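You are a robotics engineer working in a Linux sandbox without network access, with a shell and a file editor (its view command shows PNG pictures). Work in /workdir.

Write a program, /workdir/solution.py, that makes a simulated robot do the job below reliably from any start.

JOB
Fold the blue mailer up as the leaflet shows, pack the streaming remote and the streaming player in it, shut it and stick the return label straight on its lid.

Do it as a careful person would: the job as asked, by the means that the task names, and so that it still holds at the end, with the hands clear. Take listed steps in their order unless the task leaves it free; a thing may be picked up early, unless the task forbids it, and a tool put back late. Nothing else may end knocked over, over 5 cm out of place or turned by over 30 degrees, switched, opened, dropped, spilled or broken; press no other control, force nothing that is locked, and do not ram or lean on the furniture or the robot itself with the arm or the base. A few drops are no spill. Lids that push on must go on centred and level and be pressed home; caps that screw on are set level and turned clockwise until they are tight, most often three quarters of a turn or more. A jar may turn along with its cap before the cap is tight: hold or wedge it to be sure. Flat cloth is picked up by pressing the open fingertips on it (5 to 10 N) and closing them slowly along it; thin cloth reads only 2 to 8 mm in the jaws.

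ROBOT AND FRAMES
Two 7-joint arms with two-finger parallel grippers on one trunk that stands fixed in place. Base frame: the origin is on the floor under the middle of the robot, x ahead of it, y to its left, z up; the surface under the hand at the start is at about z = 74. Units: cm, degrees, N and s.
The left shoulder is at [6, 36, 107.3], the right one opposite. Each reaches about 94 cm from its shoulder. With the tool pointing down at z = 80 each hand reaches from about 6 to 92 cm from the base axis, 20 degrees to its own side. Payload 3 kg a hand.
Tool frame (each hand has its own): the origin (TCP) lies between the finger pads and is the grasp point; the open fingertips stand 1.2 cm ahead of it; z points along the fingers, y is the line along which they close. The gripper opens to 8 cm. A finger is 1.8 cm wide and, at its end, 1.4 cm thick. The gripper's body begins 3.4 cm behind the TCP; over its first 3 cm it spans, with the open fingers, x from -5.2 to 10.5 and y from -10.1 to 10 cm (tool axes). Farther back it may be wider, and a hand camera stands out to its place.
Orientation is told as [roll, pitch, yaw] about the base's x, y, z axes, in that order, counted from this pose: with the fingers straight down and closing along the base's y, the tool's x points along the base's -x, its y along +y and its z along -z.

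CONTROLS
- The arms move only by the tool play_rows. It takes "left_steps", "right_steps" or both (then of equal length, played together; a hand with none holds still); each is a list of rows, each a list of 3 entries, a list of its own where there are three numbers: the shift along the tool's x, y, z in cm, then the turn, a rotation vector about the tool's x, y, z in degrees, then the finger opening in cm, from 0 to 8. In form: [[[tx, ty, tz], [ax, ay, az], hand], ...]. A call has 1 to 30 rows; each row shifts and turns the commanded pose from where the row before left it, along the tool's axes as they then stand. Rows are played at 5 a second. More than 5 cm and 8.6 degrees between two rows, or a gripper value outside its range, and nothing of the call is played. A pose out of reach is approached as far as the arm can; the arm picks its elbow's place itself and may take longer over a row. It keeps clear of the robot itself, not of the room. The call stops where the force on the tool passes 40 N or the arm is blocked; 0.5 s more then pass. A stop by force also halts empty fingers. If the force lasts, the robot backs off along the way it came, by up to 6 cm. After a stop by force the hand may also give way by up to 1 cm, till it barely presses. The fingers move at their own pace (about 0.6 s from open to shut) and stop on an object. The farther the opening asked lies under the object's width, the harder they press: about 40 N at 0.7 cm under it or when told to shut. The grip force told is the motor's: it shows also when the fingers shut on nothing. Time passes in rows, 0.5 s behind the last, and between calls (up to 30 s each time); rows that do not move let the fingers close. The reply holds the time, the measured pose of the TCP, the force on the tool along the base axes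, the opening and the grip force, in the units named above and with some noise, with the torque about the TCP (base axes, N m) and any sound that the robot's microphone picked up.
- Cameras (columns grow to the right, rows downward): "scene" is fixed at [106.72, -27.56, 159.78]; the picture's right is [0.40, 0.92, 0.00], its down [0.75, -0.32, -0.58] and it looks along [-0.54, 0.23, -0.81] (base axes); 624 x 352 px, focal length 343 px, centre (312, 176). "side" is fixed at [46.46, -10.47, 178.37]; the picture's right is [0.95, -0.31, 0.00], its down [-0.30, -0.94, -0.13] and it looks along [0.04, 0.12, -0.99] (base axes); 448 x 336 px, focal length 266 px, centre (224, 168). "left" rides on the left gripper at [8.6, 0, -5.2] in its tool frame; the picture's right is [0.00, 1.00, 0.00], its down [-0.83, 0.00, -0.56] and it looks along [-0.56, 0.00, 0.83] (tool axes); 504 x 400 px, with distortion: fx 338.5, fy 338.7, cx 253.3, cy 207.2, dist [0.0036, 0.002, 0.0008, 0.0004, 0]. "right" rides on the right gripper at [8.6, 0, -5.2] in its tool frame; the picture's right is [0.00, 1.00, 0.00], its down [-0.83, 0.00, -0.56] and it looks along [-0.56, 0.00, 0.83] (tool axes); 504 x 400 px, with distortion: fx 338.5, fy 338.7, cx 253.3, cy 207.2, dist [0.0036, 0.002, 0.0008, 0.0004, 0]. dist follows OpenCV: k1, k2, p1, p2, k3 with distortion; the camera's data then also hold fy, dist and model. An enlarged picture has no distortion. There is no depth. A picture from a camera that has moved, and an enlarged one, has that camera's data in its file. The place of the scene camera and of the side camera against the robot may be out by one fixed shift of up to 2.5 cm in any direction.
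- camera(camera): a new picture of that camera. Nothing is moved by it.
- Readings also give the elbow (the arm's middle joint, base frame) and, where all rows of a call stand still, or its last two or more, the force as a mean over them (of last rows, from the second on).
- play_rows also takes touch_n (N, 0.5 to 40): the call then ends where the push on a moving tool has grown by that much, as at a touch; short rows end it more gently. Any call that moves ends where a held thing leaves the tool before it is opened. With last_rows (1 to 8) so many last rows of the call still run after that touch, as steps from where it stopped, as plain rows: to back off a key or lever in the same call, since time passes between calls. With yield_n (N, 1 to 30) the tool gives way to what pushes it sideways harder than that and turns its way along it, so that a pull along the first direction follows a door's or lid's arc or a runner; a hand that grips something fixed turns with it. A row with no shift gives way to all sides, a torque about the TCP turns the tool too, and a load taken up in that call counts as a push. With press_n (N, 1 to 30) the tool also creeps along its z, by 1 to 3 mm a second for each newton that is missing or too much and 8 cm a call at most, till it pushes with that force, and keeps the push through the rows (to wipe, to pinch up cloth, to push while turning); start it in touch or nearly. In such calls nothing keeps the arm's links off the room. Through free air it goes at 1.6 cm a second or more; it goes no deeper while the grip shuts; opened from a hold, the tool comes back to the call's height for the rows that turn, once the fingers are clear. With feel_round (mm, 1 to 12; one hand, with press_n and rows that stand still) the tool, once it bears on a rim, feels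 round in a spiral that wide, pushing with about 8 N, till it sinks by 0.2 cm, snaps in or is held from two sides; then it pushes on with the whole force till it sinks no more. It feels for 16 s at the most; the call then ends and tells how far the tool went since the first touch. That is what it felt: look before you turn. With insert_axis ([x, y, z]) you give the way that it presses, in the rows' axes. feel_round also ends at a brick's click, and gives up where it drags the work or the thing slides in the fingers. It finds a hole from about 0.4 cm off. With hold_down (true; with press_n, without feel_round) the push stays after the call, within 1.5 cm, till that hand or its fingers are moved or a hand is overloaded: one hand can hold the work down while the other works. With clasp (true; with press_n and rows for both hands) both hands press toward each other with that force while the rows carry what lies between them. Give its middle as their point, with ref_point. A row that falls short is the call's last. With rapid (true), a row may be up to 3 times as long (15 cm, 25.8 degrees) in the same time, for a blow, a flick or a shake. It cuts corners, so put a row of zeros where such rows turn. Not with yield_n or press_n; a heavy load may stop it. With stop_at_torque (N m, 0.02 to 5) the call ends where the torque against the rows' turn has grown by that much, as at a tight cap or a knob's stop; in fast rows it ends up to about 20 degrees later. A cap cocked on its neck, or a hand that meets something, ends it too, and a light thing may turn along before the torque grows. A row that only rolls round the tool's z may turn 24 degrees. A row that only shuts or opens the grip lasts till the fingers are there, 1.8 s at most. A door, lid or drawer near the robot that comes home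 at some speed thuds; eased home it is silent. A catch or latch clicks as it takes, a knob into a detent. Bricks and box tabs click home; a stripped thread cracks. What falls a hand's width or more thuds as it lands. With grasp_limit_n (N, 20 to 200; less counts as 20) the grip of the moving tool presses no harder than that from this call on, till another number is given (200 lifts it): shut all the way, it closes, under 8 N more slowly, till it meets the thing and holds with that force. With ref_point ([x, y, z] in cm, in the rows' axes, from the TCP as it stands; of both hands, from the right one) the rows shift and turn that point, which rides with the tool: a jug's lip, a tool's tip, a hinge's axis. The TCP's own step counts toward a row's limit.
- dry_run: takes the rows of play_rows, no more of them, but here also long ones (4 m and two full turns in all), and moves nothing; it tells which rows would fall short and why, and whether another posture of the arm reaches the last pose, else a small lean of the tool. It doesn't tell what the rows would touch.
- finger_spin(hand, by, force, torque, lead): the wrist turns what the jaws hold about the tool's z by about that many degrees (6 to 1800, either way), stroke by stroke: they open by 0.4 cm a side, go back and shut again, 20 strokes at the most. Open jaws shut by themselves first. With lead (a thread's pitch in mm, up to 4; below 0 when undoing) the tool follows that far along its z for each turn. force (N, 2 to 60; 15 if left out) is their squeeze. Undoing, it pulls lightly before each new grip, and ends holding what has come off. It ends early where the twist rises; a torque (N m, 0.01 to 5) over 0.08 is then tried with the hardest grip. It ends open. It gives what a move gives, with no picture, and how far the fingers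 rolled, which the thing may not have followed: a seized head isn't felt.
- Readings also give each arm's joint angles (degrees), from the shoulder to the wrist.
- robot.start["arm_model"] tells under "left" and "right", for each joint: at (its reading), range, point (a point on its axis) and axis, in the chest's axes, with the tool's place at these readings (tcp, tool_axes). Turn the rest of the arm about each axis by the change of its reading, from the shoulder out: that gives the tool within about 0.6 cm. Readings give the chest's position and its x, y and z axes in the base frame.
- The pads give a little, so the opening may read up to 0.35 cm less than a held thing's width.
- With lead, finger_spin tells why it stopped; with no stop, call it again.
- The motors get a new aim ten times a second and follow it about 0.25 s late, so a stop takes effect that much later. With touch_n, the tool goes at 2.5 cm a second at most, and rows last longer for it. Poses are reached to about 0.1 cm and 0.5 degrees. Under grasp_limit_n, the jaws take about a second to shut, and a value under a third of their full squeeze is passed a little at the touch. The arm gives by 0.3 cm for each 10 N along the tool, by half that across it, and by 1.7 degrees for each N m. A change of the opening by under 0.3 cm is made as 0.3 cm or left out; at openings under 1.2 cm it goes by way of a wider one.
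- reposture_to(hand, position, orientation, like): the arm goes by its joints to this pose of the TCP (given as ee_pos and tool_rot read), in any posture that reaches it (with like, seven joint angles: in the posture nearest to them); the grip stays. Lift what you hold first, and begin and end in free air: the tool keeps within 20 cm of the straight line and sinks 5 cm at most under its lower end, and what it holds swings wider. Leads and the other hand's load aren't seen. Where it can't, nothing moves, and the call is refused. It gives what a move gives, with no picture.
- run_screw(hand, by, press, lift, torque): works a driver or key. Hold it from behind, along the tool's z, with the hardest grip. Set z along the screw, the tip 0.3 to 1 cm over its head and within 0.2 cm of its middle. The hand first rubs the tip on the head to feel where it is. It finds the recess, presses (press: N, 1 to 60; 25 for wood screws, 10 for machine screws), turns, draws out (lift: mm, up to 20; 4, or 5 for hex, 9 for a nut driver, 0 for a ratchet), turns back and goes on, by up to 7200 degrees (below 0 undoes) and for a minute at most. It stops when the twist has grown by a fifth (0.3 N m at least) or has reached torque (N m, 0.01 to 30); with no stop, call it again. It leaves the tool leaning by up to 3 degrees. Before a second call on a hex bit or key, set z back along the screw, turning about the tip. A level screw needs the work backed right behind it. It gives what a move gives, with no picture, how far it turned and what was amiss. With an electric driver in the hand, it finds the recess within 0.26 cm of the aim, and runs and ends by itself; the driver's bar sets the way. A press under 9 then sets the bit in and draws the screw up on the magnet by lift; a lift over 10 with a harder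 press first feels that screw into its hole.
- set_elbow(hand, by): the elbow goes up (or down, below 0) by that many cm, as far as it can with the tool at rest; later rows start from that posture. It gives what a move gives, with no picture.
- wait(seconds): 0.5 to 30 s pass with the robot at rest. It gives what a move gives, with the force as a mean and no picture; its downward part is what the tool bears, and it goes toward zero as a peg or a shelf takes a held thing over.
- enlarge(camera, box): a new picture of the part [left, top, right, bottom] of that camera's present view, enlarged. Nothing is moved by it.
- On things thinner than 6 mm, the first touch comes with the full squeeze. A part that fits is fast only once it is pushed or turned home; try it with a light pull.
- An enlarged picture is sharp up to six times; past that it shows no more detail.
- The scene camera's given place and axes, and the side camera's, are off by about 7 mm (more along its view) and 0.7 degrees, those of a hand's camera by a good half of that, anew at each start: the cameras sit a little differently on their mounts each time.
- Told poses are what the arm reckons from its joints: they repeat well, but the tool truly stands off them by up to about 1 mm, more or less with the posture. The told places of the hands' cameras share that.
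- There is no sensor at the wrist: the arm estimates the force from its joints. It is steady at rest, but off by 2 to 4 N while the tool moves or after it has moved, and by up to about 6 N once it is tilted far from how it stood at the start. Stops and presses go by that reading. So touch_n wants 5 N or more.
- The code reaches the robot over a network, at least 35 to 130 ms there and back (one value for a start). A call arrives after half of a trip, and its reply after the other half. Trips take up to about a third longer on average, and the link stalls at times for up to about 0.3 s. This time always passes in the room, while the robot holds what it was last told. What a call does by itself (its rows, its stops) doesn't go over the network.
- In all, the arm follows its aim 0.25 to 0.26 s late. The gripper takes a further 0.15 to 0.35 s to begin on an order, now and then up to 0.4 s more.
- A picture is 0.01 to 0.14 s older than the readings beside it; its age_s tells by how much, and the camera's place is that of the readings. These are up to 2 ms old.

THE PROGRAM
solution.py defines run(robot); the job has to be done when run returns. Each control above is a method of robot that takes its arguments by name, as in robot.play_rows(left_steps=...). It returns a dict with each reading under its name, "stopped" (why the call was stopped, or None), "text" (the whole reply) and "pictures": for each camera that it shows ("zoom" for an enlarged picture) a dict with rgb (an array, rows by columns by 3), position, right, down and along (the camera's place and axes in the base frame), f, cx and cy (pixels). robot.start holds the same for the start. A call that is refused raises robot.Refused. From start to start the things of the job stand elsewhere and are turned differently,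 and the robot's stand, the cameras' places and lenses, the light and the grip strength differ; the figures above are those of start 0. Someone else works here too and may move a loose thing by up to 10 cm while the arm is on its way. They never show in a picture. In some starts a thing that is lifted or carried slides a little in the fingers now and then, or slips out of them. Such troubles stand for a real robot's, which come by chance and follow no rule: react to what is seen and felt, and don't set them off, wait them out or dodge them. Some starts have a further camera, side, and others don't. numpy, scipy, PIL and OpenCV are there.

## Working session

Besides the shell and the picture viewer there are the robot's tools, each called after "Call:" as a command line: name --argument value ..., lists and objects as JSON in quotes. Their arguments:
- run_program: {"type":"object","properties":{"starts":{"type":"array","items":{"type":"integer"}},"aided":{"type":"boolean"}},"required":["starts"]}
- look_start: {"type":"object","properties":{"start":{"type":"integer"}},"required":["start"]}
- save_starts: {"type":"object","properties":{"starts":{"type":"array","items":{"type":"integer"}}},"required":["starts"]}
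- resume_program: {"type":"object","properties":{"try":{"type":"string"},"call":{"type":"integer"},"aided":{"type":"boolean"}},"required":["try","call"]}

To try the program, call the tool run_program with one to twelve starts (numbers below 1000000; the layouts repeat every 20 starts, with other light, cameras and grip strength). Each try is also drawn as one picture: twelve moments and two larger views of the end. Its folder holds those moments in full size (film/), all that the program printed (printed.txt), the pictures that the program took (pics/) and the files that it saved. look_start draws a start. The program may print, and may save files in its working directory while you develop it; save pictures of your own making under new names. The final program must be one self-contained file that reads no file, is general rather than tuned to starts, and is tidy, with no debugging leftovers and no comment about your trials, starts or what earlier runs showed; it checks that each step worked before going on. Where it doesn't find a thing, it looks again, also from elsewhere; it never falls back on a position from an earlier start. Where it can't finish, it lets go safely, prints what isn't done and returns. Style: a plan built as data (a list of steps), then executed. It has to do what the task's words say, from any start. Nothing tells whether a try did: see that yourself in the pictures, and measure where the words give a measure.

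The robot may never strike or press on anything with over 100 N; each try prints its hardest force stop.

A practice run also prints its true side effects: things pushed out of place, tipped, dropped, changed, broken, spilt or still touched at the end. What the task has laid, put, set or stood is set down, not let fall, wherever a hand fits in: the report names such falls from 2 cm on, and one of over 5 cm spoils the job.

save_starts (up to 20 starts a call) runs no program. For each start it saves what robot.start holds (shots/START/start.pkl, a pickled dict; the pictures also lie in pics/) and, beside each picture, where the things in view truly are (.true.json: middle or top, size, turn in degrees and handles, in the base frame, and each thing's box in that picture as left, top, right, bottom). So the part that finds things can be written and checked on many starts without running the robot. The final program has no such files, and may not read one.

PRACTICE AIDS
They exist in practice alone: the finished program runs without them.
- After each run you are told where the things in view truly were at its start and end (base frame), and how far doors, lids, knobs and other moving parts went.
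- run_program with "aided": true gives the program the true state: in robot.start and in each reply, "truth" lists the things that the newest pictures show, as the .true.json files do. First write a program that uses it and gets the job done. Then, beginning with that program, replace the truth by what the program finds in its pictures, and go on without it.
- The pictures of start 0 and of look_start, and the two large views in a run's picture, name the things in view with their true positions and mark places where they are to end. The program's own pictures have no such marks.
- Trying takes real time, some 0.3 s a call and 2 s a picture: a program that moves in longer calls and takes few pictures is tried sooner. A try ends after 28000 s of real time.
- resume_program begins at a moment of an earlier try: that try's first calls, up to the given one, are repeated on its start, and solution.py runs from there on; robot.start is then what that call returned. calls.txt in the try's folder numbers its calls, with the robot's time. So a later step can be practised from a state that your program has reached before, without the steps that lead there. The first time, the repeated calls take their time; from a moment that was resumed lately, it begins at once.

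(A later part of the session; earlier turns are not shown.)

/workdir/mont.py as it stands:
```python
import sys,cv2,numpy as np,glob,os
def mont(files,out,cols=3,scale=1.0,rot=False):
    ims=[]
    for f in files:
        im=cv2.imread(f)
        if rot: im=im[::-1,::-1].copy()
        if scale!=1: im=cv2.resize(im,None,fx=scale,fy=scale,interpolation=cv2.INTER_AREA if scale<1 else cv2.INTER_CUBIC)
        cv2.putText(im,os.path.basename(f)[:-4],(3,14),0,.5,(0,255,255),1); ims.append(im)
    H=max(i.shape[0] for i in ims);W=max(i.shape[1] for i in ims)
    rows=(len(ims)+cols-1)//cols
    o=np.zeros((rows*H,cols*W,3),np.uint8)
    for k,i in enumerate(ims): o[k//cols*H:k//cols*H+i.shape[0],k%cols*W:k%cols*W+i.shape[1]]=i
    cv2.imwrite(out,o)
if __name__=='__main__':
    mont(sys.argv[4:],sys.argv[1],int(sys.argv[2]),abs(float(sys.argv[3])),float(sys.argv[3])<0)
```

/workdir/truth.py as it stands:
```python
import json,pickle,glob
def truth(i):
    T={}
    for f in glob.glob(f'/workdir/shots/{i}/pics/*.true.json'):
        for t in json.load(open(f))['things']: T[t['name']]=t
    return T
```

```bash
cd /workdir && cat src/d_steps.py
```

```text
FINGER = 0.9        # half a finger's width
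PAD = 1.8           # length of a finger's pad
TABLE = 74.0
FRONT, BACK, SIDE_FOLD = -5.41, 5.39, 9.33
HIGH, UPRIGHT = (6.0, 3.8, 29), (3.1, 3.8, 0)      # holds on the front wall: along, height, lean
CORNER = vec(-2.6, 6.6, 6.35), ori(-50, 30, 140), 6.0       # a fingertip each on the front and the side wall
SIDE_TOP = vec(-3.4, 8.9, 6.6), rot(Y, -15) @ ori(-90, 30, 90), 0.0
ASIDE = vec(-3.9, 8.7, 6.85), ori(-90, 45, 90), 0.0          # on the side wall, clear of the closing lid


def through(*knots, pitch):
    """Rows of numbers that run through the knots, in steps of at most `pitch` in each column."""
    rows = [np.array(knots[0], float)]
    for a, b in zip(knots, knots[1:]):
        n = int(np.max(np.abs(np.subtract(b, a)) / pitch)) + 1
        rows += list(np.linspace(a, b, n + 1)[1:])
    return rows


class Flap:
    """A flap seen from its hinge: x runs along the hinge, y out along the flat flap."""

    def __init__(self, frame, length, opening, lead=1, flip=False):
        self.frame, self.length, self.opening, self.lead, self.flip = frame, length, opening, lead, flip

    def corner(self, finger, out, z, yaw=0.0, roll=0.0, lean=0.0, up=0.0):
        """The pose with one finger's inward corner (or a point `up` its side) at (out, z)."""
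        w = finger * self.lead * (self.opening / 2 + 1.3)
        R = rot(X, -lean) @ rot(Z, -self.lead * yaw) @ rot(Y, -self.lead * roll) @ ori(-90)
        tip = vec(w * cs(yaw)[0], out, z) - R @ vec(-FINGER, w, -up)
        return self.frame.pose(tip, R @ rot(Z, 180 * self.flip), self.opening)

    def edge(self, angle, lean, up, off=0.0):
        """The pose with the flap's edge, at `angle`, lying `up` the side of the fingers."""
        c, s = cs(angle)
        return self.corner(0, self.length * c + off, 0.15 + self.length * s, lean=lean, up=up)

    def arc(self, *knots, pitch=4.0):
        """Poses that push the flap's outer face; each knot is (angle, radius, lean, yaw)."""
        path = []
        for angle, radius, lean, yaw in through(*knots, pitch=(pitch, 1, 5, 6)):
            c, s = cs(angle)
            path.append(self.corner(0, radius * c + 0.15 * s, 0.15 + radius * s - 0.15 * c, yaw, 0, lean))
        return path


class Job:
    def __init__(self, robot):
        self.robot, self.arms = robot, Arms(robot)
        self.clear = TABLE + 13

    def park(self, h):
        self.arms.park(h, self.clear + 2)

    def hold_down(self, h, tip, R, opening, force=14.0):
        """Press the card on the table at `tip` (box frame) and keep pressing."""
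        arms = self.arms
        low = np.abs(R[2, 0]) * FINGER + np.abs(R[2, 1]) * (opening / 2 + 1.4)
        pose = self.box.pose(vec(*tip, 0.4 + low), R, opening)
        arms.travel(h, shifted(pose, 1.2 * Z), self.clear)
        arms.move(h, pose, step=0.15, rest=1)
        arms.move(h, pose, rest=8, press_n=force, hold_down=True)

    def let_up(self, h, by=4.0):
        self.arms.resync(h)
        self.arms.settle(h, shifted(self.arms.pose[h], by * Z), step=1.0)

    def on_side(self, s, tip, R, opening):
        """A pose given for the box's left side, mirrored if s is -1."""
        mirror = np.diag([1.0, s, 1.0])
        return self.box.pose(mirror @ tip, mirror @ R @ mirror, opening)

    def astride_front(self, s, angle, opening=0.0, twist=0.0):
        """The hand at the end s of the front wall, with the wall standing at `angle`."""
        fold = rot(Y, angle - 90)
        along, height, outward = self.grasp
        return self.on_side(s, vec(FRONT, along, 0.15) + height * fold @ Z, fold @ rot(Z, twist) @ ori(-90, outward, 90), opening)

    def pinch_front(self, s, grasp=HIGH):
        """Take the front wall by its faces."""
        arms, h = self.arms, HAND[s]
        self.grasp = grasp
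        self.held = float(np.clip(self.angle['front'], 73, 89))
        pose = self.astride_front(s, self.held, 5.0)
        arms.travel(h, shifted(pose, -(8.3 - grasp[1]) * pose[1][:, 2]), self.clear)
        low = shifted(pose, grasp[1] * (cs(min(self.angle['front'], self.held))[1] - cs(self.held)[1]) * Z)
        arms.settle(h, low, step=1.0)
        arms.move(h, [low[:2] + (g,) for g in (4, 3, 2, 1.2)])
        arms.grip(h, 0.0)
        arms.move(h, [shifted(pose, 0.4 * Z, 0.0)] * 3 + [pose[:2] + (0.0,)], step=0.2, rest=1); self.st('shut')
        if not 0.1 < arms.width(h) < 0.6 and not self.fake:
            raise Trouble('the front wall is not between the fingers')
        self.holder = s

    def hand_over(self):
        """The free hand takes the front wall before the other lets go of it."""
        arms, s = self.arms, -self.holder
        h, pose = HAND[s], self.astride_front(s, self.held, 4.0)
        arms.travel(h, shifted(pose, -8 * pose[1][:, 2]), self.clear)
        arms.settle(h, pose, step=1.0)
        arms.move(h, [pose[:2] + (g,) for g in (3, 2, 1.2)])
        arms.grip(h, 0.0); self.st('both'); self.truth('both')
        self.unpinch()
        self.holder = s

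    def astride_tuck(self, s, back, lid, tuck, opening=0.0):
        """The hand on the tuck flap's edge, with the three creases below it at these angles."""
        along, height, outward = self.grasp
        u, z = vec(BACK, 0.15) + vec(5.91, 10.47, height) @ np.transpose(cs(np.cumsum([back, lid, tuck])))
        return self.on_side(s, vec(u, along, z), rot(Y, 90 - back - lid - tuck) @ ori(-90, outward, 90), opening)

    def pinch_tuck(self, s, grasp=(5.4, 3.0, 25)):
        arms, h = self.arms, HAND[s]
        self.chain, self.grasp = (self.angle['back'], self.angle['lid'], 0.0), grasp
        pose = self.astride_tuck(s, *self.chain, 8.0)
        arms.travel(h, shifted(pose, -(7 - grasp[1]) * pose[1][:, 2]), self.clear)
        arms.settle(h, pose, step=1.0)
        arms.move(h, [pose[:2] + (g,) for g in (7, 6, 5, 4, 3, 2, 1.2)])
        arms.grip(h, 0.0)
        if not 0.1 < arms.width(h) < 0.6 and not self.fake:
            raise Trouble('the tuck flap is not between the fingers')
        self.holder = s

    def bend_lid(self, *chain, n=12):
        """The holding hand's poses that bring the three creases to these angles."""
        rows, self.chain = np.linspace(self.chain, chain, n + 1)[1:], chain
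        return [self.astride_tuck(self.holder, *r) for r in rows]

    def crease_front(self):
        arms = self.arms
        flap = Flap(self.box.sub((FRONT, -4, 0), 90), 5.8, 0.0)
        push = flap.arc((35, 5, 0, 0), (186, 5, 0, 0), pitch=3)
        arms.travel('right', push[0], self.clear)
        arms.play({'right': push}, rest=2); self.st('creased'); self.truth('creased')
        arms.move('right', push[-4:8:-2])

    def lean_front(self, angle):
        rows = through((self.held,), (angle,), pitch=4)
        self.arms.move(HAND[self.holder], [self.astride_front(self.holder, a) for a, in rows], rest=1)
        self.held = angle

    def slide(self, *goals):
        """Draw the pinched box over the table through these places."""
        path = []
        for row in through(*[(*f.o, f.yaw) for f in (self.box, *goals)], pitch=(0.7, 0.7, 1, 2.5))[1:]:
            self.box = Frame(row[:3], row[3])
            path.append(self.astride_front(self.holder, self.held))
        self.arms.move(HAND[self.holder], path, rest=1)

    def unpinch(self):
        arms, h = self.arms, HAND[self.holder]
        arms.move(h, [arms.pose[h][:2] + (g,) for g in (1, 2, 3, 4, 5)], rest=2)
        arms.settle(h, shifted(arms.pose[h], -5 * arms.pose[h][1][:, 2]), step=1.5)
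        self.holder = None

    def drag(self, *goals):
        """Draw the flat blank over the table with a fingertip on each outer wall."""
        arms = self.arms

        def poses(box, z):
            return {h: (box.point((0, 12.3 * SIDE[h], z)), ori(-90 * SIDE[h]), 0.0) for h in HANDS}

        for h in HANDS:
            arms.travel(h, poses(self.box, 1.5)[h], self.clear)
        arms.both(poses(self.box, 0.0), step=0.2, rest=2); self.st('pressed')
        frames = [self.box, *goals]
        rows = through(*[(*f.o, f.yaw) for f in frames], pitch=(0.45, 0.45, 1, 1.5))[1:]
        arms.both({h: [poses(Frame(r[:3], r[3]), 0.0)[h] for r in rows] for h in HANDS}, rest=1); self.st('dragged')
        arms.both(poses(goals[-1], 3.0), step=0.5)
        self.box = goals[-1]

    # ------------------------------------------------------------ folding

    def raise_front(self):
        """One finger holds the floor while the other, beyond the table's edge, rolls the wall up."""
        arms, h, inner = self.arms, 'left', 2.0

        def pose(lean, opening, z=-0.4, back=0.0):
            heel = 1.4 * (lean > 0)
            place = (FRONT + inner + heel - back, 3.2, z)
            return self.box.pose(*at(place, ori(-90, lean, 0), opening, (0, opening / 2 + heel, 0)))

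        def bearing(angle):
            """The pose with the upper corner of the outer pad on the wall, 5 cm from its crease."""
            leans = np.arange(-17, 30.1, 0.5)
            (c, s), (cos, sin), heel = cs(leans), cs(angle), 1.4 * (leans > 0)
            u, z = inner + heel + PAD * s, PAD * c
            span = (u * sin + z * cos + 0.15) / np.maximum(c * sin - s * cos, 1e-3)
            k = np.argmin(np.abs((z + span * s) * sin - (u - span * c) * cos - 5.0))
            return pose(leans[k], float(np.clip(span[k] - heel[k], 1.4, 8)))

        arms.travel(h, pose(-17, 8, 6, 1.6), self.clear)
        arms.move(h, [pose(-17, 8, 0.9, 1.6), pose(-17, 8, 0.7)], step=0.8)
        arms.move(h, pose(-17, 8), step=0.2, rest=1); self.st('down')
        arms.move(h, pose(-17, 7.2), rest=3); self.st('closed')
        arms.move(h, [bearing(a) for a in range(4, 61, 3)], rest=1); self.st('58'); self.truth('58')
        arms.move(h, [bearing(a) for a in range(61, 92, 3)], rest=1); self.st('91'); self.truth('91')
        arms.move(h, [bearing(a) for a in range(94, 119, 3)], rest=2); self.st('118'); self.truth('118')
        arms.move(h, [pose(*r) for r in through((30, 1.6, -0.4), (28, 5, -0.1), (18, 8, 0.5), pitch=(2, .5, 1))], rest=2); self.st('open')
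        arms.settle(h, pose(18, 8, 7), step=1.0)

    def raise_back(self):
        """Tip the blank over the table's edge so that the lid rises, get under it and bend it up."""
        arms, h = self.arms, 'left'
        press = self.box.pose(vec(0.5, 4, -0.05), ori(-90), 6.0)
        arms.travel(h, shifted(press, 1.5 * Z), self.clear)
        arms.move(h, press, step=0.2, rest=1); self.st('pressed')
        way = vec(self.edge + 0.5 - self.box.o[0], 0, 0)
        level = shifted(press, way * 1.1)
        arms.move(h, level, step=0.4, rest=1); self.st('drawn'); self.see('drawn')
        edge = vec(self.edge, 0, TABLE)
        tipped = [(edge + rot(Y, -a) @ (level[0] - edge), rot(Y, -a) @ level[1], 6.0) for a in range(13)]
        arms.move(h, tipped, rest=1); self.st('tipped'); self.truth('tipped')
        flap = Flap(self.box.sub((BACK, -4, 0), -90), 21.66, 0.0, lead=-1, flip=True)
        arms.travel('right', flap.edge(7, 18, 1.5, 2.0), self.clear)
        arms.move('right', flap.edge(7, 18, 1.5), step=0.5); self.st('under')
        arms.move('right', flap.edge(14, 20, 2.2), step=0.5)
        arms.move(h, tipped[::-1], rest=1); self.st('level'); self.truth('level')
        lift = [flap.edge(b, 20 + (b - 14) * 0.25, 2.2, -0.3) for b in np.arange(14, 53, 2)]
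        arms.move('right', lift); self.st(52); self.truth(52)
        arms.move('right', lift[::-2] + [flap.edge(12, 18, 2.2, 2.0)]); self.truth('down')
        self.park('right')
        way = vec(max(self.edge + 2, 41) - self.box.o[0], 0, 0)
        arms.move(h, shifted(level, way * 1.1), step=0.4, rest=1); self.st('drawn'); self.see('drawn')
        self.let_up(h, 7)

    def crease_back(self):
        arms = self.arms
        self.hold_down('left', (0, 17.5), ori(-90, 20, 90), 7.0, 20); self.see('held')
        flap = Flap(self.box.sub((BACK, 0, 0), -90), 21.66, 0.0, lead=-1, flip=True)
        arms.travel('right', flap.edge(7, 16, 1.5, 2.0), self.clear)
        arms.move('right', flap.edge(7, 16, 1.5), step=0.5)
        arms.move('right', [flap.edge(b, 16 + (b - 8) * 0.22, 2.2, -0.3) for b in np.arange(10, 63, 2.5)]); self.st(62); self.truth(62)
        arms.move('right', flap.arc((64, 19.3, 28, 0), (100, 18.6, 30, 0), pitch=2.5)); self.st(100); self.truth(100)
        arms.move('right', flap.arc((100, 18.6, 30, 0), (112, 13, 30, 0), (130, 13, 15, 0), pitch=2.5)); self.st(130); self.truth(130)
        arms.move('right', flap.arc((130, 13, 15, 0), (149, 13, 15, 0), pitch=2.5)); self.st(149); self.truth(149)
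        arms.move('right', flap.arc((149, 13, 15, 0), (130, 13, 15, 0), (112, 13, 30, 0), (95, 19, 30, 0), (66, 19.5, 28, 0), (62, 25, 15, 0)))
        self.clear = TABLE + 26
        self.let_up('left')

    def fold_back_ear(self, s):
        """Turn the ear in with the rear pad, passing under the lid's wing."""
        wall = rot(Y, 90 - self.angle['back'])

        def pose(angle, radius, yaw, lean, opening, z, tilt):
            c, n = cs(angle)
            edge = -FINGER * np.clip((angle - 90) / 30, 0, 1)
            place = vec(BACK, 9, 0.15) + wall @ vec(0.15 * c - radius * n, radius * c + 0.15 * n, z)
            return self.on_side(s, *at(place, rot(X, -tilt) @ ori(yaw - 90, lean, yaw + 90), opening, (edge, opening / 2, 0)))

        arms, h = self.arms, HAND[s]
        knots = ((-22, 4.4, 0, 25, 8, 1.4, 0), (0, 3.9, 0, 25, 8, 1.2, 0), (25, 4, 32, 20, 8, 1.2, 0), (50, 4, 60, 9, 6.5, 1.3, 0),
                 (75, 4, 78, 7, 3.5, 1.8, 10), (100, 4, 85, 7, 2, 2.3, 22), (122, 3.9, 88, 7, 1.8, 2.5, 26), (170, 3.9, 90, 7, 1.8, 2.5, 26))
        start = pose(*knots[0])
        arms.travel(h, shifted(start, self.box.M @ vec(0, 3.5 * s, 5)), self.clear)
        arms.move(h, [shifted(start, self.box.M @ vec(0, 2 * s, 0)), start], step=1.0); self.st('at')
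        arms.move(h, [pose(*r) for r in through(*knots, pitch=(5, 1, 6, 5, 1, 1, 4))]); self.st(knots[-1][0]); self.truth()
        arms.move(h, [pose(*r) for r in through(knots[-1], knots[-2], (85, 4, 85, 7, 3, 3, 20), (80, 4, 85, 7, 3, 7.5, 15), pitch=(8, 1, 6, 5, 1, 1, 4))])

    def fold_front_ear(self, s):
        """Turn the ear in with the shut fingers."""
        wall = rot(Y, self.held - 90)

        def pose(angle, z):
            c, n = cs(angle)
            off = 0.15 + 1.4 * abs(c) + FINGER * abs(n)
            place = vec(FRONT, 9, 0.15) + wall @ vec(3.5 * n - off * c, 3.5 * c + off * n, z)
            return self.on_side(s, place, ori(-90, 12, 90), 0.0)

        arms, h = self.arms, HAND[s]
        arms.travel(h, pose(-75, 8), self.clear)
        arms.move(h, pose(-75, 2.2), step=1.0)
        arms.move(h, [pose(*r) for r in through((-75, 2.2), (145, 2.2), pitch=(5, 1))]); self.truth()
        arms.move(h, [pose(*r) for r in through((145, 2.2), (70, 2.2), (50, 4), (50, 8), pitch=(8, 1))])

    def raise_side(self, s):
        """Roll the box so that the side flap leaves the table, get a pad under it and stand it up."""
        arms, h, holder = self.arms, HAND[s], HAND[-s]
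        level, pivot = arms.pose[holder], self.box.point((0, -SIDE_FOLD * s, 0))
        turns = [rot(self.box.M[:, 0], s * a) for a in np.linspace(0, 7, 8)]
        rolled = [(pivot + R @ (level[0] - pivot), R @ level[1], 0.0) for R in turns]

        def pose(angle, radius, lean, opening):
            c, n = cs(angle)
            place = vec(-0.3, SIDE_FOLD + radius * c + 0.15 * n, 0.15 + radius * n - 0.15 * c)
            return self.on_side(s, *at(place, ori(0, lean, 90), opening, (0, opening / 2, -PAD)))

        arms.move(holder, rolled, rest=1); self.st('rolled'); self.truth('rolled')
        start = pose(15, 11.6, 38, 8)
        out = self.box.M @ vec(0, 2.5 * s, 0)
        arms.travel(h, shifted(start, out + 3 * Z), self.clear)
        arms.move(h, [shifted(start, out - 0.4 * Z), shifted(start, -0.4 * Z), pose(19, 11.3, 38, 8)], step=0.5); self.st('under')
        arms.move(holder, rolled[::-1], rest=1); self.st('level'); self.truth('level')
        knots = (19, 11.3, 38, 8), (45, 10.3, 32, 6), (70, 10, 20, 3.5), (96, 10, 10, 2.5)
        arms.move(h, [pose(*r) for r in through(*knots, pitch=(3, 1, 5, 1))]); self.truth()
        arms.move(h, [pose(*r) for r in through(knots[3], knots[2], (40, 11, 25, 7), (40, 17, 25, 7), pitch=(5, 1.5, 5, 1))])

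    def roll_side(self, s, erect):
        """Stand the side flap up again and roll its inner wall over the ears."""
        arms, h = self.arms, HAND[s]

        def pose(outer, inner, radius, lean):
            (a, b), (c, n), (cos, sin) = cs(outer), cs(outer + inner), cs(lean)
            half = cs(outer + inner / 2)
            top = vec(SIDE_FOLD + 5.91 * a + 0.66 * half[0], 0.15 + 5.91 * b + 0.66 * half[1])
            v, z = top + radius * vec(c, n) + (0.15 + 1.4 * max(0, n * cos + c * sin)) * vec(n, -c)
            opening = 5.2 if inner < 85 else min(5.2, (SIDE_FOLD + 0.15 - v) / cos)
            return self.on_side(s, *at((-1.6, v, z), rot(Y, -8) @ ori(0, lean, 90), opening, (0, -opening / 2, 0)))

        def sweep(*knots):
            return [pose(*r) for r in through(*knots, pitch=(3, 4, 1, 3))]

        start = pose(28, 0, 5.5, 28)
        arms.travel(h, shifted(start, self.box.M @ vec(0, 2 * s, 5)), self.clear)
        arms.move(h, sweep((28, 0, 5.5, 28), (60, 0, 4.2, 28), (90, 10, 3.8, 28)), rest=2); self.st('up'); self.truth()
        arms.move(h, sweep((90, 10, 3.8, 28), (90, 70, 3.6, 28)), rest=2); self.st(70); self.truth()
        over = {h: sweep((90, 70, 3.6, 28), (90, 100, 3.6, 25))}
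        if erect:
            over[HAND[-s]] = self.bend_lid(93, 16, 7, n=len(over[h]))
        arms.both(over, step=0.6, rest=2); self.st(100); self.truth()
        arms.move(h, sweep((90, 100, 3.6, 25), (90, 135, 3.6, 15)), rest=2); self.st(135); self.truth()

    def latch_side(self, s):
        """Squeeze the double wall and rock the hand, which walks the tabs over the floor into their slots."""
        arms, h = self.arms, HAND[s]

        def pose(z, gap, lean, opening=None):
            tip, R, _ = at((-1.6, SIDE_FOLD + 0.15, z), rot(Y, -8) @ ori(0, lean, 90), gap, (0, gap / 2, 0))
            return self.on_side(s, tip, R, gap if opening is None else opening)

        arms.move(h, [pose(3.4, 4, 6), pose(1.9, 4, 0), pose(1.9, 3.4, 0), pose(1.9, 2.8, 0), pose(1.9, 2.2, 0)], step=0.4)
        for lean in (0, 6, 12, 16, 8) + (0, 6, 13, 6) * 8:
            width = min(arms.width(h), 2.4)
            arms.move(h, pose(1.9, max(width - 0.35, 0.95), lean, max(width - 0.8, 0)), turn=2, rest=2); self.st(lean)
            if lean == 0 and arms.width(h) < 1.03:
                return
        if not self.fake:
            raise Trouble('the tabs have not clicked home')

    def leave_side(self, s):
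        arms, h = self.arms, HAND[s]
        arms.grip(h, 3.5)
        arms.settle(h, shifted(arms.pose[h], -6 * arms.pose[h][1][:, 2]), step=1.0)

    def hold_rim(self, s, hold, force=25.0):
        """Press the box on the table by the tops of its walls."""
        arms, h = self.arms, HAND[s]
        pose = self.on_side(s, *hold)
        arms.travel(h, shifted(pose, 1.5 * Z), self.clear)
        arms.move(h, pose, step=0.15, rest=1)
        arms.move(h, pose, rest=10, press_n=force, hold_down=True, insert_axis=(-Z @ pose[1]).tolist()); self.st('rim')

    def fold_wing(self, s):
        """Turn the lid's wing in with the shut fingers, pushing near the lid's hinge."""
        lid = rot(Y, -self.angle['lid'])

        def pose(angle, radius, yaw, off=0.0):
            (c, n), R = cs(angle), rot(Z, yaw) @ ori(-90, 55, 90)
            normal = vec(c, n, 0)
            off += 0.15 + np.abs(normal @ R[:, :2]) @ (FINGER, 1.4)
            return self.on_side(s, vec(BACK, 8.2, 6.06) + lid @ (vec(-n, c, 0) * radius + off * normal + 4.5 * Z), lid @ R, 0.0)

        arms, h = self.arms, HAND[s]
        knots = (0, 3.4, 0), (60, 3.9, 10), (100, 3.9, 15), (140, 3.7, 25), (185, 3.5, 30)
        arms.travel(h, pose(0, 7.5, 0, 1.0), self.clear)
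        arms.move(h, [pose(0, 3.4, 0, 1.0)], step=1.0); self.st('at')
        for a, b in zip(knots, knots[1:]):
            arms.move(h, [pose(*r) for r in through(a, b, pitch=(4, 1, 5))]); self.st(b[0]); self.truth()
        arms.move(h, [pose(*r) for r in through((185, 3.5, 30, 0), (100, 3.9, 15, 0), (70, 3.9, 10, 0.5), (70, 3.9, 10, 4), pitch=(8, 1, 5, 1))])

    def crease_tuck(self, s):
        """Fold the tuck flap in while the same grip bends the lid back, out of the way."""
        arms, h = self.arms, HAND[s]
        self.pinch_tuck(s, (3.0, 1.0, 0)); self.st('pinched'); self.truth()
        for chain in ((88, -15, 30), (88, -40, 60), (88, -70, 90), (88, -100, 117)):
            arms.move(h, self.bend_lid(*chain), rest=1); self.st(chain); self.truth()
        self.zoom(c=(8,0,5))
        arms.move(h, self.bend_lid(88, -60, 62), rest=1); self.st('back'); self.truth()
        self.unpinch()

    # ------------------------------------------------------------ packing

    def draw_near(self, place, top):
        """Draw a thing into the free room beside the box with a fingertip on its top."""
        arms, h = self.arms, 'left'
        pose = place.o + (top - 0.2) * Z, ori(55), 0.0
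        arms.travel(h, shifted(pose, 1.5 * Z), self.clear)
        arms.move(h, pose, step=0.2, rest=1); self.st('on top')
        arms.move(h, shifted(pose, (-3, -4.5, 0)), step=0.5, rest=1); self.st('drawn')
        self.let_up(h)

    def pick(self, place, width, low):
        """Take a thing across its width; `place` has its x along the thing's length."""
        arms, h = self.arms, 'left'
        pose = place.o + low * Z, ori(wrap(place.yaw, -90, 180)), min(width + 2.6, 8)
        arms.travel(h, shifted(pose, 3 * Z), self.clear)
        arms.settle(h, pose, step=0.8)
        arms.move(h, [pose[:2] + (width + g,) for g in (2, 1.4, 0.8, 0.4)])
        arms.grip(h, width - 1.2); self.st('gripped')
        arms.move(h, shifted(arms.pose[h], 1.0 * Z), step=0.4, rest=1); self.st('lifted')

    def put(self, width, z):
        arms, h = self.arms, 'left'

        def pose(u, z, opening=width - 1.2):
            return self.box.pose(vec(u, 0.8, z), ori(-90), opening)

        arms.travel(h, pose(-2.5, 8.2), TABLE + 8.2); self.st('over')
        arms.move(h, [pose(0, 8), pose(0, z + 1)], step=0.6); self.st('in'); self.truth()
        arms.play({h: pose(0, z)}, step=0.2, rest=1); self.st('down'); self.truth()
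        arms.move(h, [pose(0, z, width + g) for g in (0, 0.6)], rest=3); self.truth('let go')
        arms.settle(h, [pose(0, 7.5, width + 0.6), pose(-2.5, 9, width + 0.6)], step=0.8)

    def on_lid(self, lid, below, tuck=None):
        """A point on the lid's outer face, `below` its front crease, or as far down the tuck flap."""
        def along(angle, length, off):
            c, n = cs(angle)
            return vec(off * c - length * n, 0, length * c + off * n)

        return vec(BACK, 0, 6.06) + along(lid, 10.47, 0) + (along(lid, -below, 0.15) if tuck is None else along(lid + tuck, below, 0.15))

    def bring_over(self):
        """Push the lid down from behind with the side of the fingers, which sets its crease."""
        arms, h = self.arms, 'left'

        def pose(lid):
            place, up = (self.on_lid(lid, 1.6), 0) if lid > 0 else (self.on_lid(lid, 0), 1.6)
            return self.box.pose(*at(place + 2 * Y, ori(0, np.interp(lid, (-35, 0), (10, 0)), 0), 4.0, (FINGER, 0, -up)))

        start = shifted(pose(self.angle['lid']), self.box.M @ vec(2, 0, 0))
        arms.travel(h, shifted(start, 7 * Z), self.clear)
        arms.move(h, start, step=1.0); self.st('behind')
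        arms.move(h, [pose(*r) for r in through((self.angle['lid'],), (0,), (38,), pitch=3)], rest=1); self.st(38); self.truth()
        arms.move(h, [pose(a) for a in range(34, -24, -4)])
        self.let_up(h, 7)

    def tuck_in(self):
        """Turn the tuck flap in between the fingers, lead it behind the front wall and press the lid home."""
        arms, h = self.arms, 'left'

        def pose(lid, below, pitch, opening):
            return self.box.pose(*at(self.on_lid(lid, below) + Y, rot(Y, -pitch) @ ori(-90), opening, (0, opening / 2, 0)))

        def astride(lid, below, tuck):
            u, _, z = self.on_lid(lid, below) - self.on_lid(lid, 3.8, tuck)
            return pose(lid, below, np.degrees(np.arctan2(z, u)), np.hypot(u, z))

        def sweep(shape, *knots):
            return [shape(*r) for r in through(*knots, pitch=(2, 0.3, 3, 0.5)[:len(knots[0])])]

        arms.travel(h, shifted(pose(-20, 1.5, -18, 8), 7 * Z), self.clear)
        arms.move(h, sweep(pose, (-20, 1.5, -18, 8), (-5, 2.3, -18, 8), (38, 2.3, -20, 8), (38, 2.6, -28, 7.4), (38, 4.4, -32, 7.6)), step=0.8, rest=1); self.st('on'); self.truth()
        knots = (38, 4.4, 50), (38, 4.8, 70), (38, 6, 95), (38, 6, 121)
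        for a, b in zip(knots, knots[1:]):
            arms.move(h, sweep(astride, a, b), rest=1); self.st(b); self.truth()
        arms.resync('right')
        arms.move('right', shifted(arms.pose['right'], self.box.M @ vec(-1, -8, 4)), step=1.5); self.truth('alone')
        self.park('right')
        knots = (38, 6, 121), (60, 6, 123), (70, 6, 123)
        for a, b in zip(knots, knots[1:]):
            arms.move(h, sweep(astride, a, b), rest=1); self.st(b); self.truth()
        self.zoom()
        arms.move(h, sweep(pose, (70, 6, 19, 5.3), (70, 6, 10, 7), (73, 6, -8, 8)), rest=1); self.st('opened'); self.truth()
        self.let_up(h, 6); self.truth('left')
        arms.travel(h, self.box.pose(vec(-3.5, 0, 11), ori(), 6.0), TABLE + 12)
        arms.move(h, self.box.pose(vec(-3.5, 0, 5.9), ori(), 6.0), step=0.3, rest=2); self.st('home'); self.truth()
        self.let_up(h, 6); self.truth('left')
```

```bash
cd /workdir && cat src/z_dev.py src/y_run.py; cat lg lg2; cat k3.py; cat kin.py
```

```text
# ---------------------------------------------------------------- development only
import builtins
np.set_printoptions(precision=2,suppress=True,linewidth=170)
_f=open('log.txt','w')
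def log(*a,**k): builtins.print(*a,**k,file=_f,flush=True)
SH={'left inner wall':'LI','left wall top':'LT','left outer wall':'LO','right inner wall':'RI','right wall top':'RT','right outer wall':'RO','front wall':'F','back wall':'B','lid':'lid','tuck flap':'tuck','left front ear':'LFE','right front ear':'RFE','left back ear':'LBE','right back ear':'RBE','left lid wing':'LW','right lid wing':'RW'}
PIV={'back wall':(5.39,0),'front wall':(-5.41,0),'left outer wall':(0,9.33),'right outer wall':(0,-9.33)}
class Count:
    "counts calls so that the log can name resume points"
    def __init__(s,r): s.r=r; s.n=0; s.start=r.start; s.Refused=r.Refused
    def __getattr__(s,k):
        f=getattr(s.r,k)
        def g(**kw):
            s.n+=1; out=f(**kw)
            if k=='reposture_to': log(f'    swing@{s.n}',kw['hand'][0],np.round(out[kw['hand']+'_joint angles']).astype(int),out['stopped'] or '')
            if k=='play_rows':
                if out['stopped']: log(f'  STOP@{s.n}',out['stopped'][:110])
                for h in HANDS:
                    q=out[h+'_joint angles']
                    if h+'_steps' in kw and (abs(q[4])>135 or abs(q[6])>175 or s.__dict__.get('joints')): log(f'    q@{s.n}',h[0],np.round(q).astype(int),np.round(out[h+'_elbow']).astype(int))
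                for l in out['text'].split('\n'):
                    if 'out of reach' in l: log('  >>',l[:200])
                if s.__dict__.get('loud'): log(len(kw.get('right_steps') or kw['left_steps']),out['text'])
                for l in out['text'].split('\n'):
                    if not l.startswith(('t:','left','right','chest','stop')): log('  >>',l[:160])
            return out
        return g
class Dev:
    T={}; A={}; k=0
    def truth(s,tag='',cams=('scene','side'),quiet=False):
        s.k+=1; A={}
        for c in cams:
            try: r=s.robot.camera(camera=c) if c!='zoom' else s.zoom()
            except s.robot.Refused: continue
            tr=r['truth']
            if isinstance(tr,dict): tr=tr['things']
            for t in tr: t['_k']=s.k; s.T[t['name']]=t; A[t['name']]=t
        m=s.T['blue mailer']
        ang={SH[n[12:]]:t['now'] for n,t in A.items() if 'now' in t and n.startswith('blue')}; s.A.update(ang); s.fresh=ang
        a=[];b=[]
        if m['_k']==s.k: a.append((0,0));b.append(m['centre'][:2])
        for n,p in PIV.items():
            t=A.get('blue mailer '+n)
            if t: a.append(p);b.append(t['pivot'][:2])
        if len(a)>1:
            a=np.array(a,float);b=np.array(b); a0=a-a.mean(0);b0=b-b.mean(0)
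            th=np.degrees(np.arctan2((a0[:,0]*b0[:,1]-a0[:,1]*b0[:,0]).sum(),(a0*b0).sum())) if len(a)>2 or m['_k']!=s.k else m['yaw']+90
            s.tbox=Frame(vec(*(b.mean(0)-rot(Z,th)[:2,:2]@a.mean(0)),74),th)
        else: s.tbox=Frame(vec(*m['centre'][:2],74),m['yaw']+90)
        if not quiet: log(f'  <{tag} #{s.robot.n}>',' '.join(f"{n}={v:.0f}" for n,v in sorted(ang.items()) if abs(v)>1.6),'| box',s.tbox.o[:2],round(s.tbox.yaw,1),'z',m['centre'][2],'tilt',m['tilt'])
    def st(s,tag=''):
        a=s.arms
        log(f"[{tag} #{s.robot.n}]",*[f"{h[0]}:{s.box.local(a.measured(h)[0])} F{(a.force(h)@s.box.M).round(1)} g{a.width(h):.2f}" for h in HANDS if a.measured(h)[0][2]<97])
    def see(s,tag='',**k):
        s.truth(tag,**k); s.box=s.tbox
    def pic(s,cam,box=None):
        if box: s.robot.enlarge(camera=cam,box=box)
        else: s.robot.camera(camera=cam)
    def zoom(s,cam='scene',r=16,c=(0,0,3)):
        p=s.robot.camera(camera=cam)['pictures'][cam]; d=s.box.point(c)-p['position']; z=d@p['along']
        x,y=p['cx']+p['f']*(d@p['right'])/z,p['cy']+p['f']*(d@p['down'])/z; w=p['f']*r/z; H,W=p['rgb'].shape[:2]
        return s.robot.enlarge(camera=cam,box=[int(max(0,x-w)),int(max(0,y-.8*w)),int(min(W,x+w)),int(min(H,y+.8*w))])
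    def need(s,n,lo,hi=999):
        assert lo<=s.A[n]<=hi,(n,s.A[n])
    fake=False; F0=88
    def see(s,tag='',**k):
        s.truth(tag,**k); s.box=s.tbox; s.angle={'front':s.fresh.get('F',s.F0),'back':s.A.get('B',66),'lid':s.A.get('lid',8),'tuck':s.A.get('tuck',59)}
    def layout(s):
        E={(52.8,6.0):39.3,(44.9,.5):30.7,(47,-14.4):33,(55.6,.8):40.3,(58.1,-12.6):42,(57.1,1.3):41,(59.4,-23.2):46,(53.7,-3.8):40,(57.3,-11.6):38,(47.2,-4.2):33.7,(43.6,-6.7):27,(44.7,-10.8):29.3,(55.3,-5.3):36,(54.5,.2):36,(56.1,-2.4):40.7,(55.8,-1.7):37,(46.4,-9.3):29,(43.7,-13.6):26,(54.7,-3.6):41.7,(58.6,-4.1):42.7}
        s.edge=E[min(E,key=lambda k:np.hypot(*(s.box.o[:2]-k)))]
        s.lane=(s.T['return label']['centre'][1]+7+min(s.T[n]['centre'][1] for n in('streaming remote','streaming player') if n in s.T)-5)/2


def run(robot):
    robot=Count(robot)
    J=type('J',(Job,Dev),{})(robot); arms=J.arms
    J.see('start'); J.edge=36; J.clear=TABLE+20
    log([ (k,v) for k,v in J.T.items() if 'label' in k])
    L=Frame((59.4,-44.0,81.5),12)
    for tip,R in (((-4,0,10),ori(0)),((-6,1,7),ori(90,45,180)),((-6.5,0,1.5),ori(90,45,180))):
        arms.travel('right',L.pose(vec(*tip),R,3.0),TABLE+18); r=robot.camera(camera='right'); log(arms.reply['right_joint angles'])
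    log(r['truth'])
    robot.enlarge(camera='scene',box=[140,90,240,170])
#!/bin/bash
n=$(ls -d /workdir/runs/* | tail -1 | xargs basename | cut -d_ -f1)
for d in /workdir/runs/${n}_*; do echo $d; cat $(find $d -name log.txt) | cut -c1-${1:-200}; done
#!/bin/bash
/workdir/lg ${1:-200} | sed -E 's/(LBE|RBE|RFE|LFE|LO|RO)=(89|90) //g; s/LI=97 //; s/LT=82 //; s/RT=86 //; s/RI=94 //; s/(LW|RW)=9[123] //g'
import numpy as np, kin
from fake import load
from truth import truth
from scipy.spatial.transform import Rotation as Rot
from scipy.optimize import least_squares
from multiprocessing import Pool
globals().update(load())
def sols(h,p,R,n=24):
    LO,HI=kin.LIM[h]; rng=np.random.default_rng(0); out=[]
    def res(q):
        F=kin.fk(h,q)[-1]; m=np.minimum(q-LO,HI-q)
        return np.r_[F[:3,3]-p,20*Rot.from_matrix(R@F[:3,:3].T).as_rotvec(),.3*np.maximum(0,.4-m)]
    for k in range(n):
        q0=np.clip(kin.HOME+rng.normal(size=7)*[1,.4,1,.3,1.5,.4,1.2],LO+.01,HI-.01)
        r=least_squares(res,q0,bounds=(LO,HI),max_nfev=40)
        if np.abs(r.fun[:6]).max()<.1:
            q=r.x; out.append((kin.margin(q,h)[0],kin.own(h,q),q))
    return out
def one(i):
    T=truth(i); t=T['return label']; L=Frame(t['centre'],t['yaw']+90); s=f"{i} {t['centre'][:2]} {L.yaw:.0f}"
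    for h in HANDS:
      for lean in (45,60):
        best=None
        for yaw in (90,-90):
            p,R,_=L.pose(vec(-2.8,0,0),ori(yaw,lean,180),0)
            for m,o,q in sols(h,p,R,6):
                sc=min(m,o*3,20)
                if best is None or sc>best[0]: best=(sc,m,o,yaw,q)
        s+=f"\n    {h[0]}{lean}: "+('-' if best is None else f"m{best[1]:.0f} own{best[2]:.0f} yaw{best[3]} {np.degrees(best[4]).round()} elbow {kin.fk(h,best[4])[3][:3,3].round()}")
    return s
if __name__=='__main__': print(*Pool(2).map(one,range(20)),sep='\n')
"offline Panda model: reach and arm-to-arm clearance"
import numpy as np
from scipy.spatial.transform import Rotation as Rot
DH=[(0,33.3,0),(0,0,-90),(0,31.6,90),(8.25,0,90),(-8.25,38.4,-90),(0,0,90),(8.8,0,90)]
LO=np.radians([-164,-99,-164,-174,-164,1,-164]); HI=np.radians([164,99,164,-6,164,213,164])
LIM={'right':(LO,HI),'left':(LO+np.radians([0]*6+[90]),HI+np.radians([0]*6+[90]))}
BASE={'left':np.array([6,36,74.]),'right':np.array([6,-36,74.])}
HOME=np.radians([0,-10,0,-140,0,130,45])
def fk(h,q):
    T=np.eye(4); T[:3,3]=BASE[h]; out=[]
    for (a,d,al),t in zip(DH,q):
        ca,sa=np.cos(np.radians(al)),np.sin(np.radians(al)); c,s=np.cos(t),np.sin(t)
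        T=T@np.array([[c,-s,0,a],[s*ca,c*ca,-sa,-d*sa],[s*sa,c*sa,ca,d*ca],[0,0,0,1]]); out.append(T)
    E=np.eye(4); E[:3,:3]=Rot.from_euler('z',135,degrees=True).as_matrix(); E[2,3]=21.9
    return out+[T@E]          # last frame: fingertip
def ik(h,p,R,q,it=60):
    q=q.copy(); LO,HI=LIM[h]
    for _ in range(it):
        F=fk(h,q); e=np.r_[p-F[-1][:3,3],20*Rot.from_matrix(R@F[-1][:3,:3].T).as_rotvec()]
        J=np.array([np.r_[np.cross(T[:3,2],F[-1][:3,3]-T[:3,3]),20*T[:3,2]] for T in F[:7]]).T
        Ji=J.T@np.linalg.inv(J@J.T+1.0*np.eye(6)); n=np.linalg.norm(e)
        mid=(HOME-q)*np.array([.3,.3,1,.3,.6,.3,.05])
        lim=np.maximum(0,LO+.25-q)-np.maximum(0,q-HI+.25)
        dq=Ji@(e*min(1,6/max(n,1e-9)))+(np.eye(7)-Ji@J)@(.15*mid+.8*lim)
        q=np.clip(q+dq,LO,HI)
        if n<.02 and np.abs(dq).max()<2e-3: break
    return q,n
CAPS=[(0,(0,0,-33.3),(0,0,-5),7),(1,(0,0,-6),(0,0,6),6.5),(2,(0,0,-22),(0,0,-7),6.5),(2,(0,0,-7),(8.25,4,0),6),(3,(0,0,-6),(0,0,6),6.5),(3,(0,0,4),(-8.25,8,0),6),(4,(0,0,-31),(0,0,-21),6),
 (4,(0,6,-20),(0,9,-6),3.5),(4,(0,6,0),(0,8,0),5),(5,(0,0,-1),(0,0,1),5),(5,(8.8,-1,0),(8.8,4,0),4.6),(6,(0,0,5),(0,0,7),4.5),(6,(0,0,8),(4.5,4.5,8),2.5),
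 (7,(0,-7.5,-9),(0,7.5,-9),3),(7,(0,-8,-6.7),(0,8,-6.7),2.2),(7,(9.3,0,-8.2),(3,0,-11),1.8),(7,(-3.6,0,-7),(-3.6,0,-9),2)]
NAMES='base sh up up2 elb elb2 fore fore2 bulge w5 w6 w7 knob hand1 hand2 cam box'.split()
def caps(h,q):
    F=fk(h,q); t=np.linspace(0,1,6)[:,None]
    return np.array([(np.array(a)*(1-t)+np.array(b)*t)@F[i][:3,:3].T+F[i][:3,3] for i,a,b,r in CAPS])
RAD=np.array([c[3] for c in CAPS])
def gap(ql,qr):
    A,B=caps('left',ql),caps('right',qr)
    D=np.linalg.norm(A[:,None,:,None]-B[None,:,None,:],axis=-1).min((2,3))-RAD[:,None]-RAD[None]
    i,j=np.unravel_index(D.argmin(),D.shape); return D[i,j],NAMES[i]+'/'+NAMES[j]
def own(h,q):
    A=caps(h,q); D=np.linalg.norm(A[:2,None,:,None]-A[None,8:,None,:],axis=-1).min((2,3))-RAD[:2,None]-RAD[None,8:]
    return D.min()
def margin(q,h):
    LO,HI=LIM[h]
    m=np.degrees(np.minimum(q-LO,HI-q)); return m.min(),m.argmin()+1
def reach(h,p,R,yaw):
    "from home, by way of an upright hand with this yaw"
    LO,HI=LIM[h]; q=HOME.copy(); q[6]=np.clip(np.radians(45-yaw)+np.arctan2(p[1]-BASE[h][1],p[0]-6),LO[6],HI[6]); q[0]=np.arctan2(p[1]-BASE[h][1],p[0]-6)
    return ik(h,p,R,q,200)
if __name__=='__main__':
    print(fk('left',np.radians([1.93,-14.77,-2.42,-145.77,-.82,131,45]))[-1].round(2))
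    print(fk('right',np.radians([21.1,-6.2,5.4,-130.4,.7,124.2,71]))[-1].round(2))
```

```bash
cd /workdir && ls runs | tail -3; ls runs/072*/ runs/072*/pics; cat runs/072*/log.txt | cut -c1-900; cat shots/12/*.true.json | head -c 100; ls shots/12; cat truth.py
```

```text
070_start12
071_start12
072_start12
runs/072_start12/:
calls.txt
film
film.png
log.txt
pics
printed.txt
solution.py

runs/072_start12/pics:
641_scene.json
641_scene.png
642_side.json
642_side.png
644_right.json
644_right.png
646_right.json
646_right.png
  <start #2> RT=86 | box [56.6 -2.7] -1.0 z 74.1 tilt 0
[('return label', {'name': 'return label', 'centre': [59.4, -44.0, 81.5], 'size': [6.0, 8.5, 0.0], 'yaw': -78.0, 'tilt': 0, 'foot_top_z': [81.4, 81.6], '_k': 1}), ('label feeder', {'name': 'label feeder', 'centre': [63.4, -43.1, 77.7], 'size': [12.0, 11.8, 7.5], 'yaw': -78.0, 'tilt': 0, 'foot_top_z': [74.0, 81.5], '_k': 1})]
[-8.6, 5.0, -1.5, 136.0, 0.2, 39.0, -21.9]
  >> the right forearm leant on something, up to 6 N
[-106.7, 56.0, 73.5, 144.8, -134.3, 16.3, -24.8]
    swing@8 r [-11 -24   0 144   0  61 -11] 
  STOP@10 stopped in row 17 (right hand): the arm was blocked (forearm on something outside); the commanded pose is now 
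  >> the right forearm leant on something, up to 18 N
pics
start.pkl
import json,pickle,glob
def truth(i):
    T={}
    for f in glob.glob(f'/workdir/shots/{i}/pics/*.true.json'):
        for t in json.load(open(f))['things']: T[t['name']]=t
    return Tcat: 'shots/12/*.true.json': No such file or directory
```

```bash
cd /workdir && python3 mont.py v/a.png 2 1.5 runs/072_start12/pics/644_right.png runs/072_start12/pics/646_right.png runs/072_start12/pics/641_scene.png runs/072_start12/pics/642_side.png
```

```text
(no output)
```

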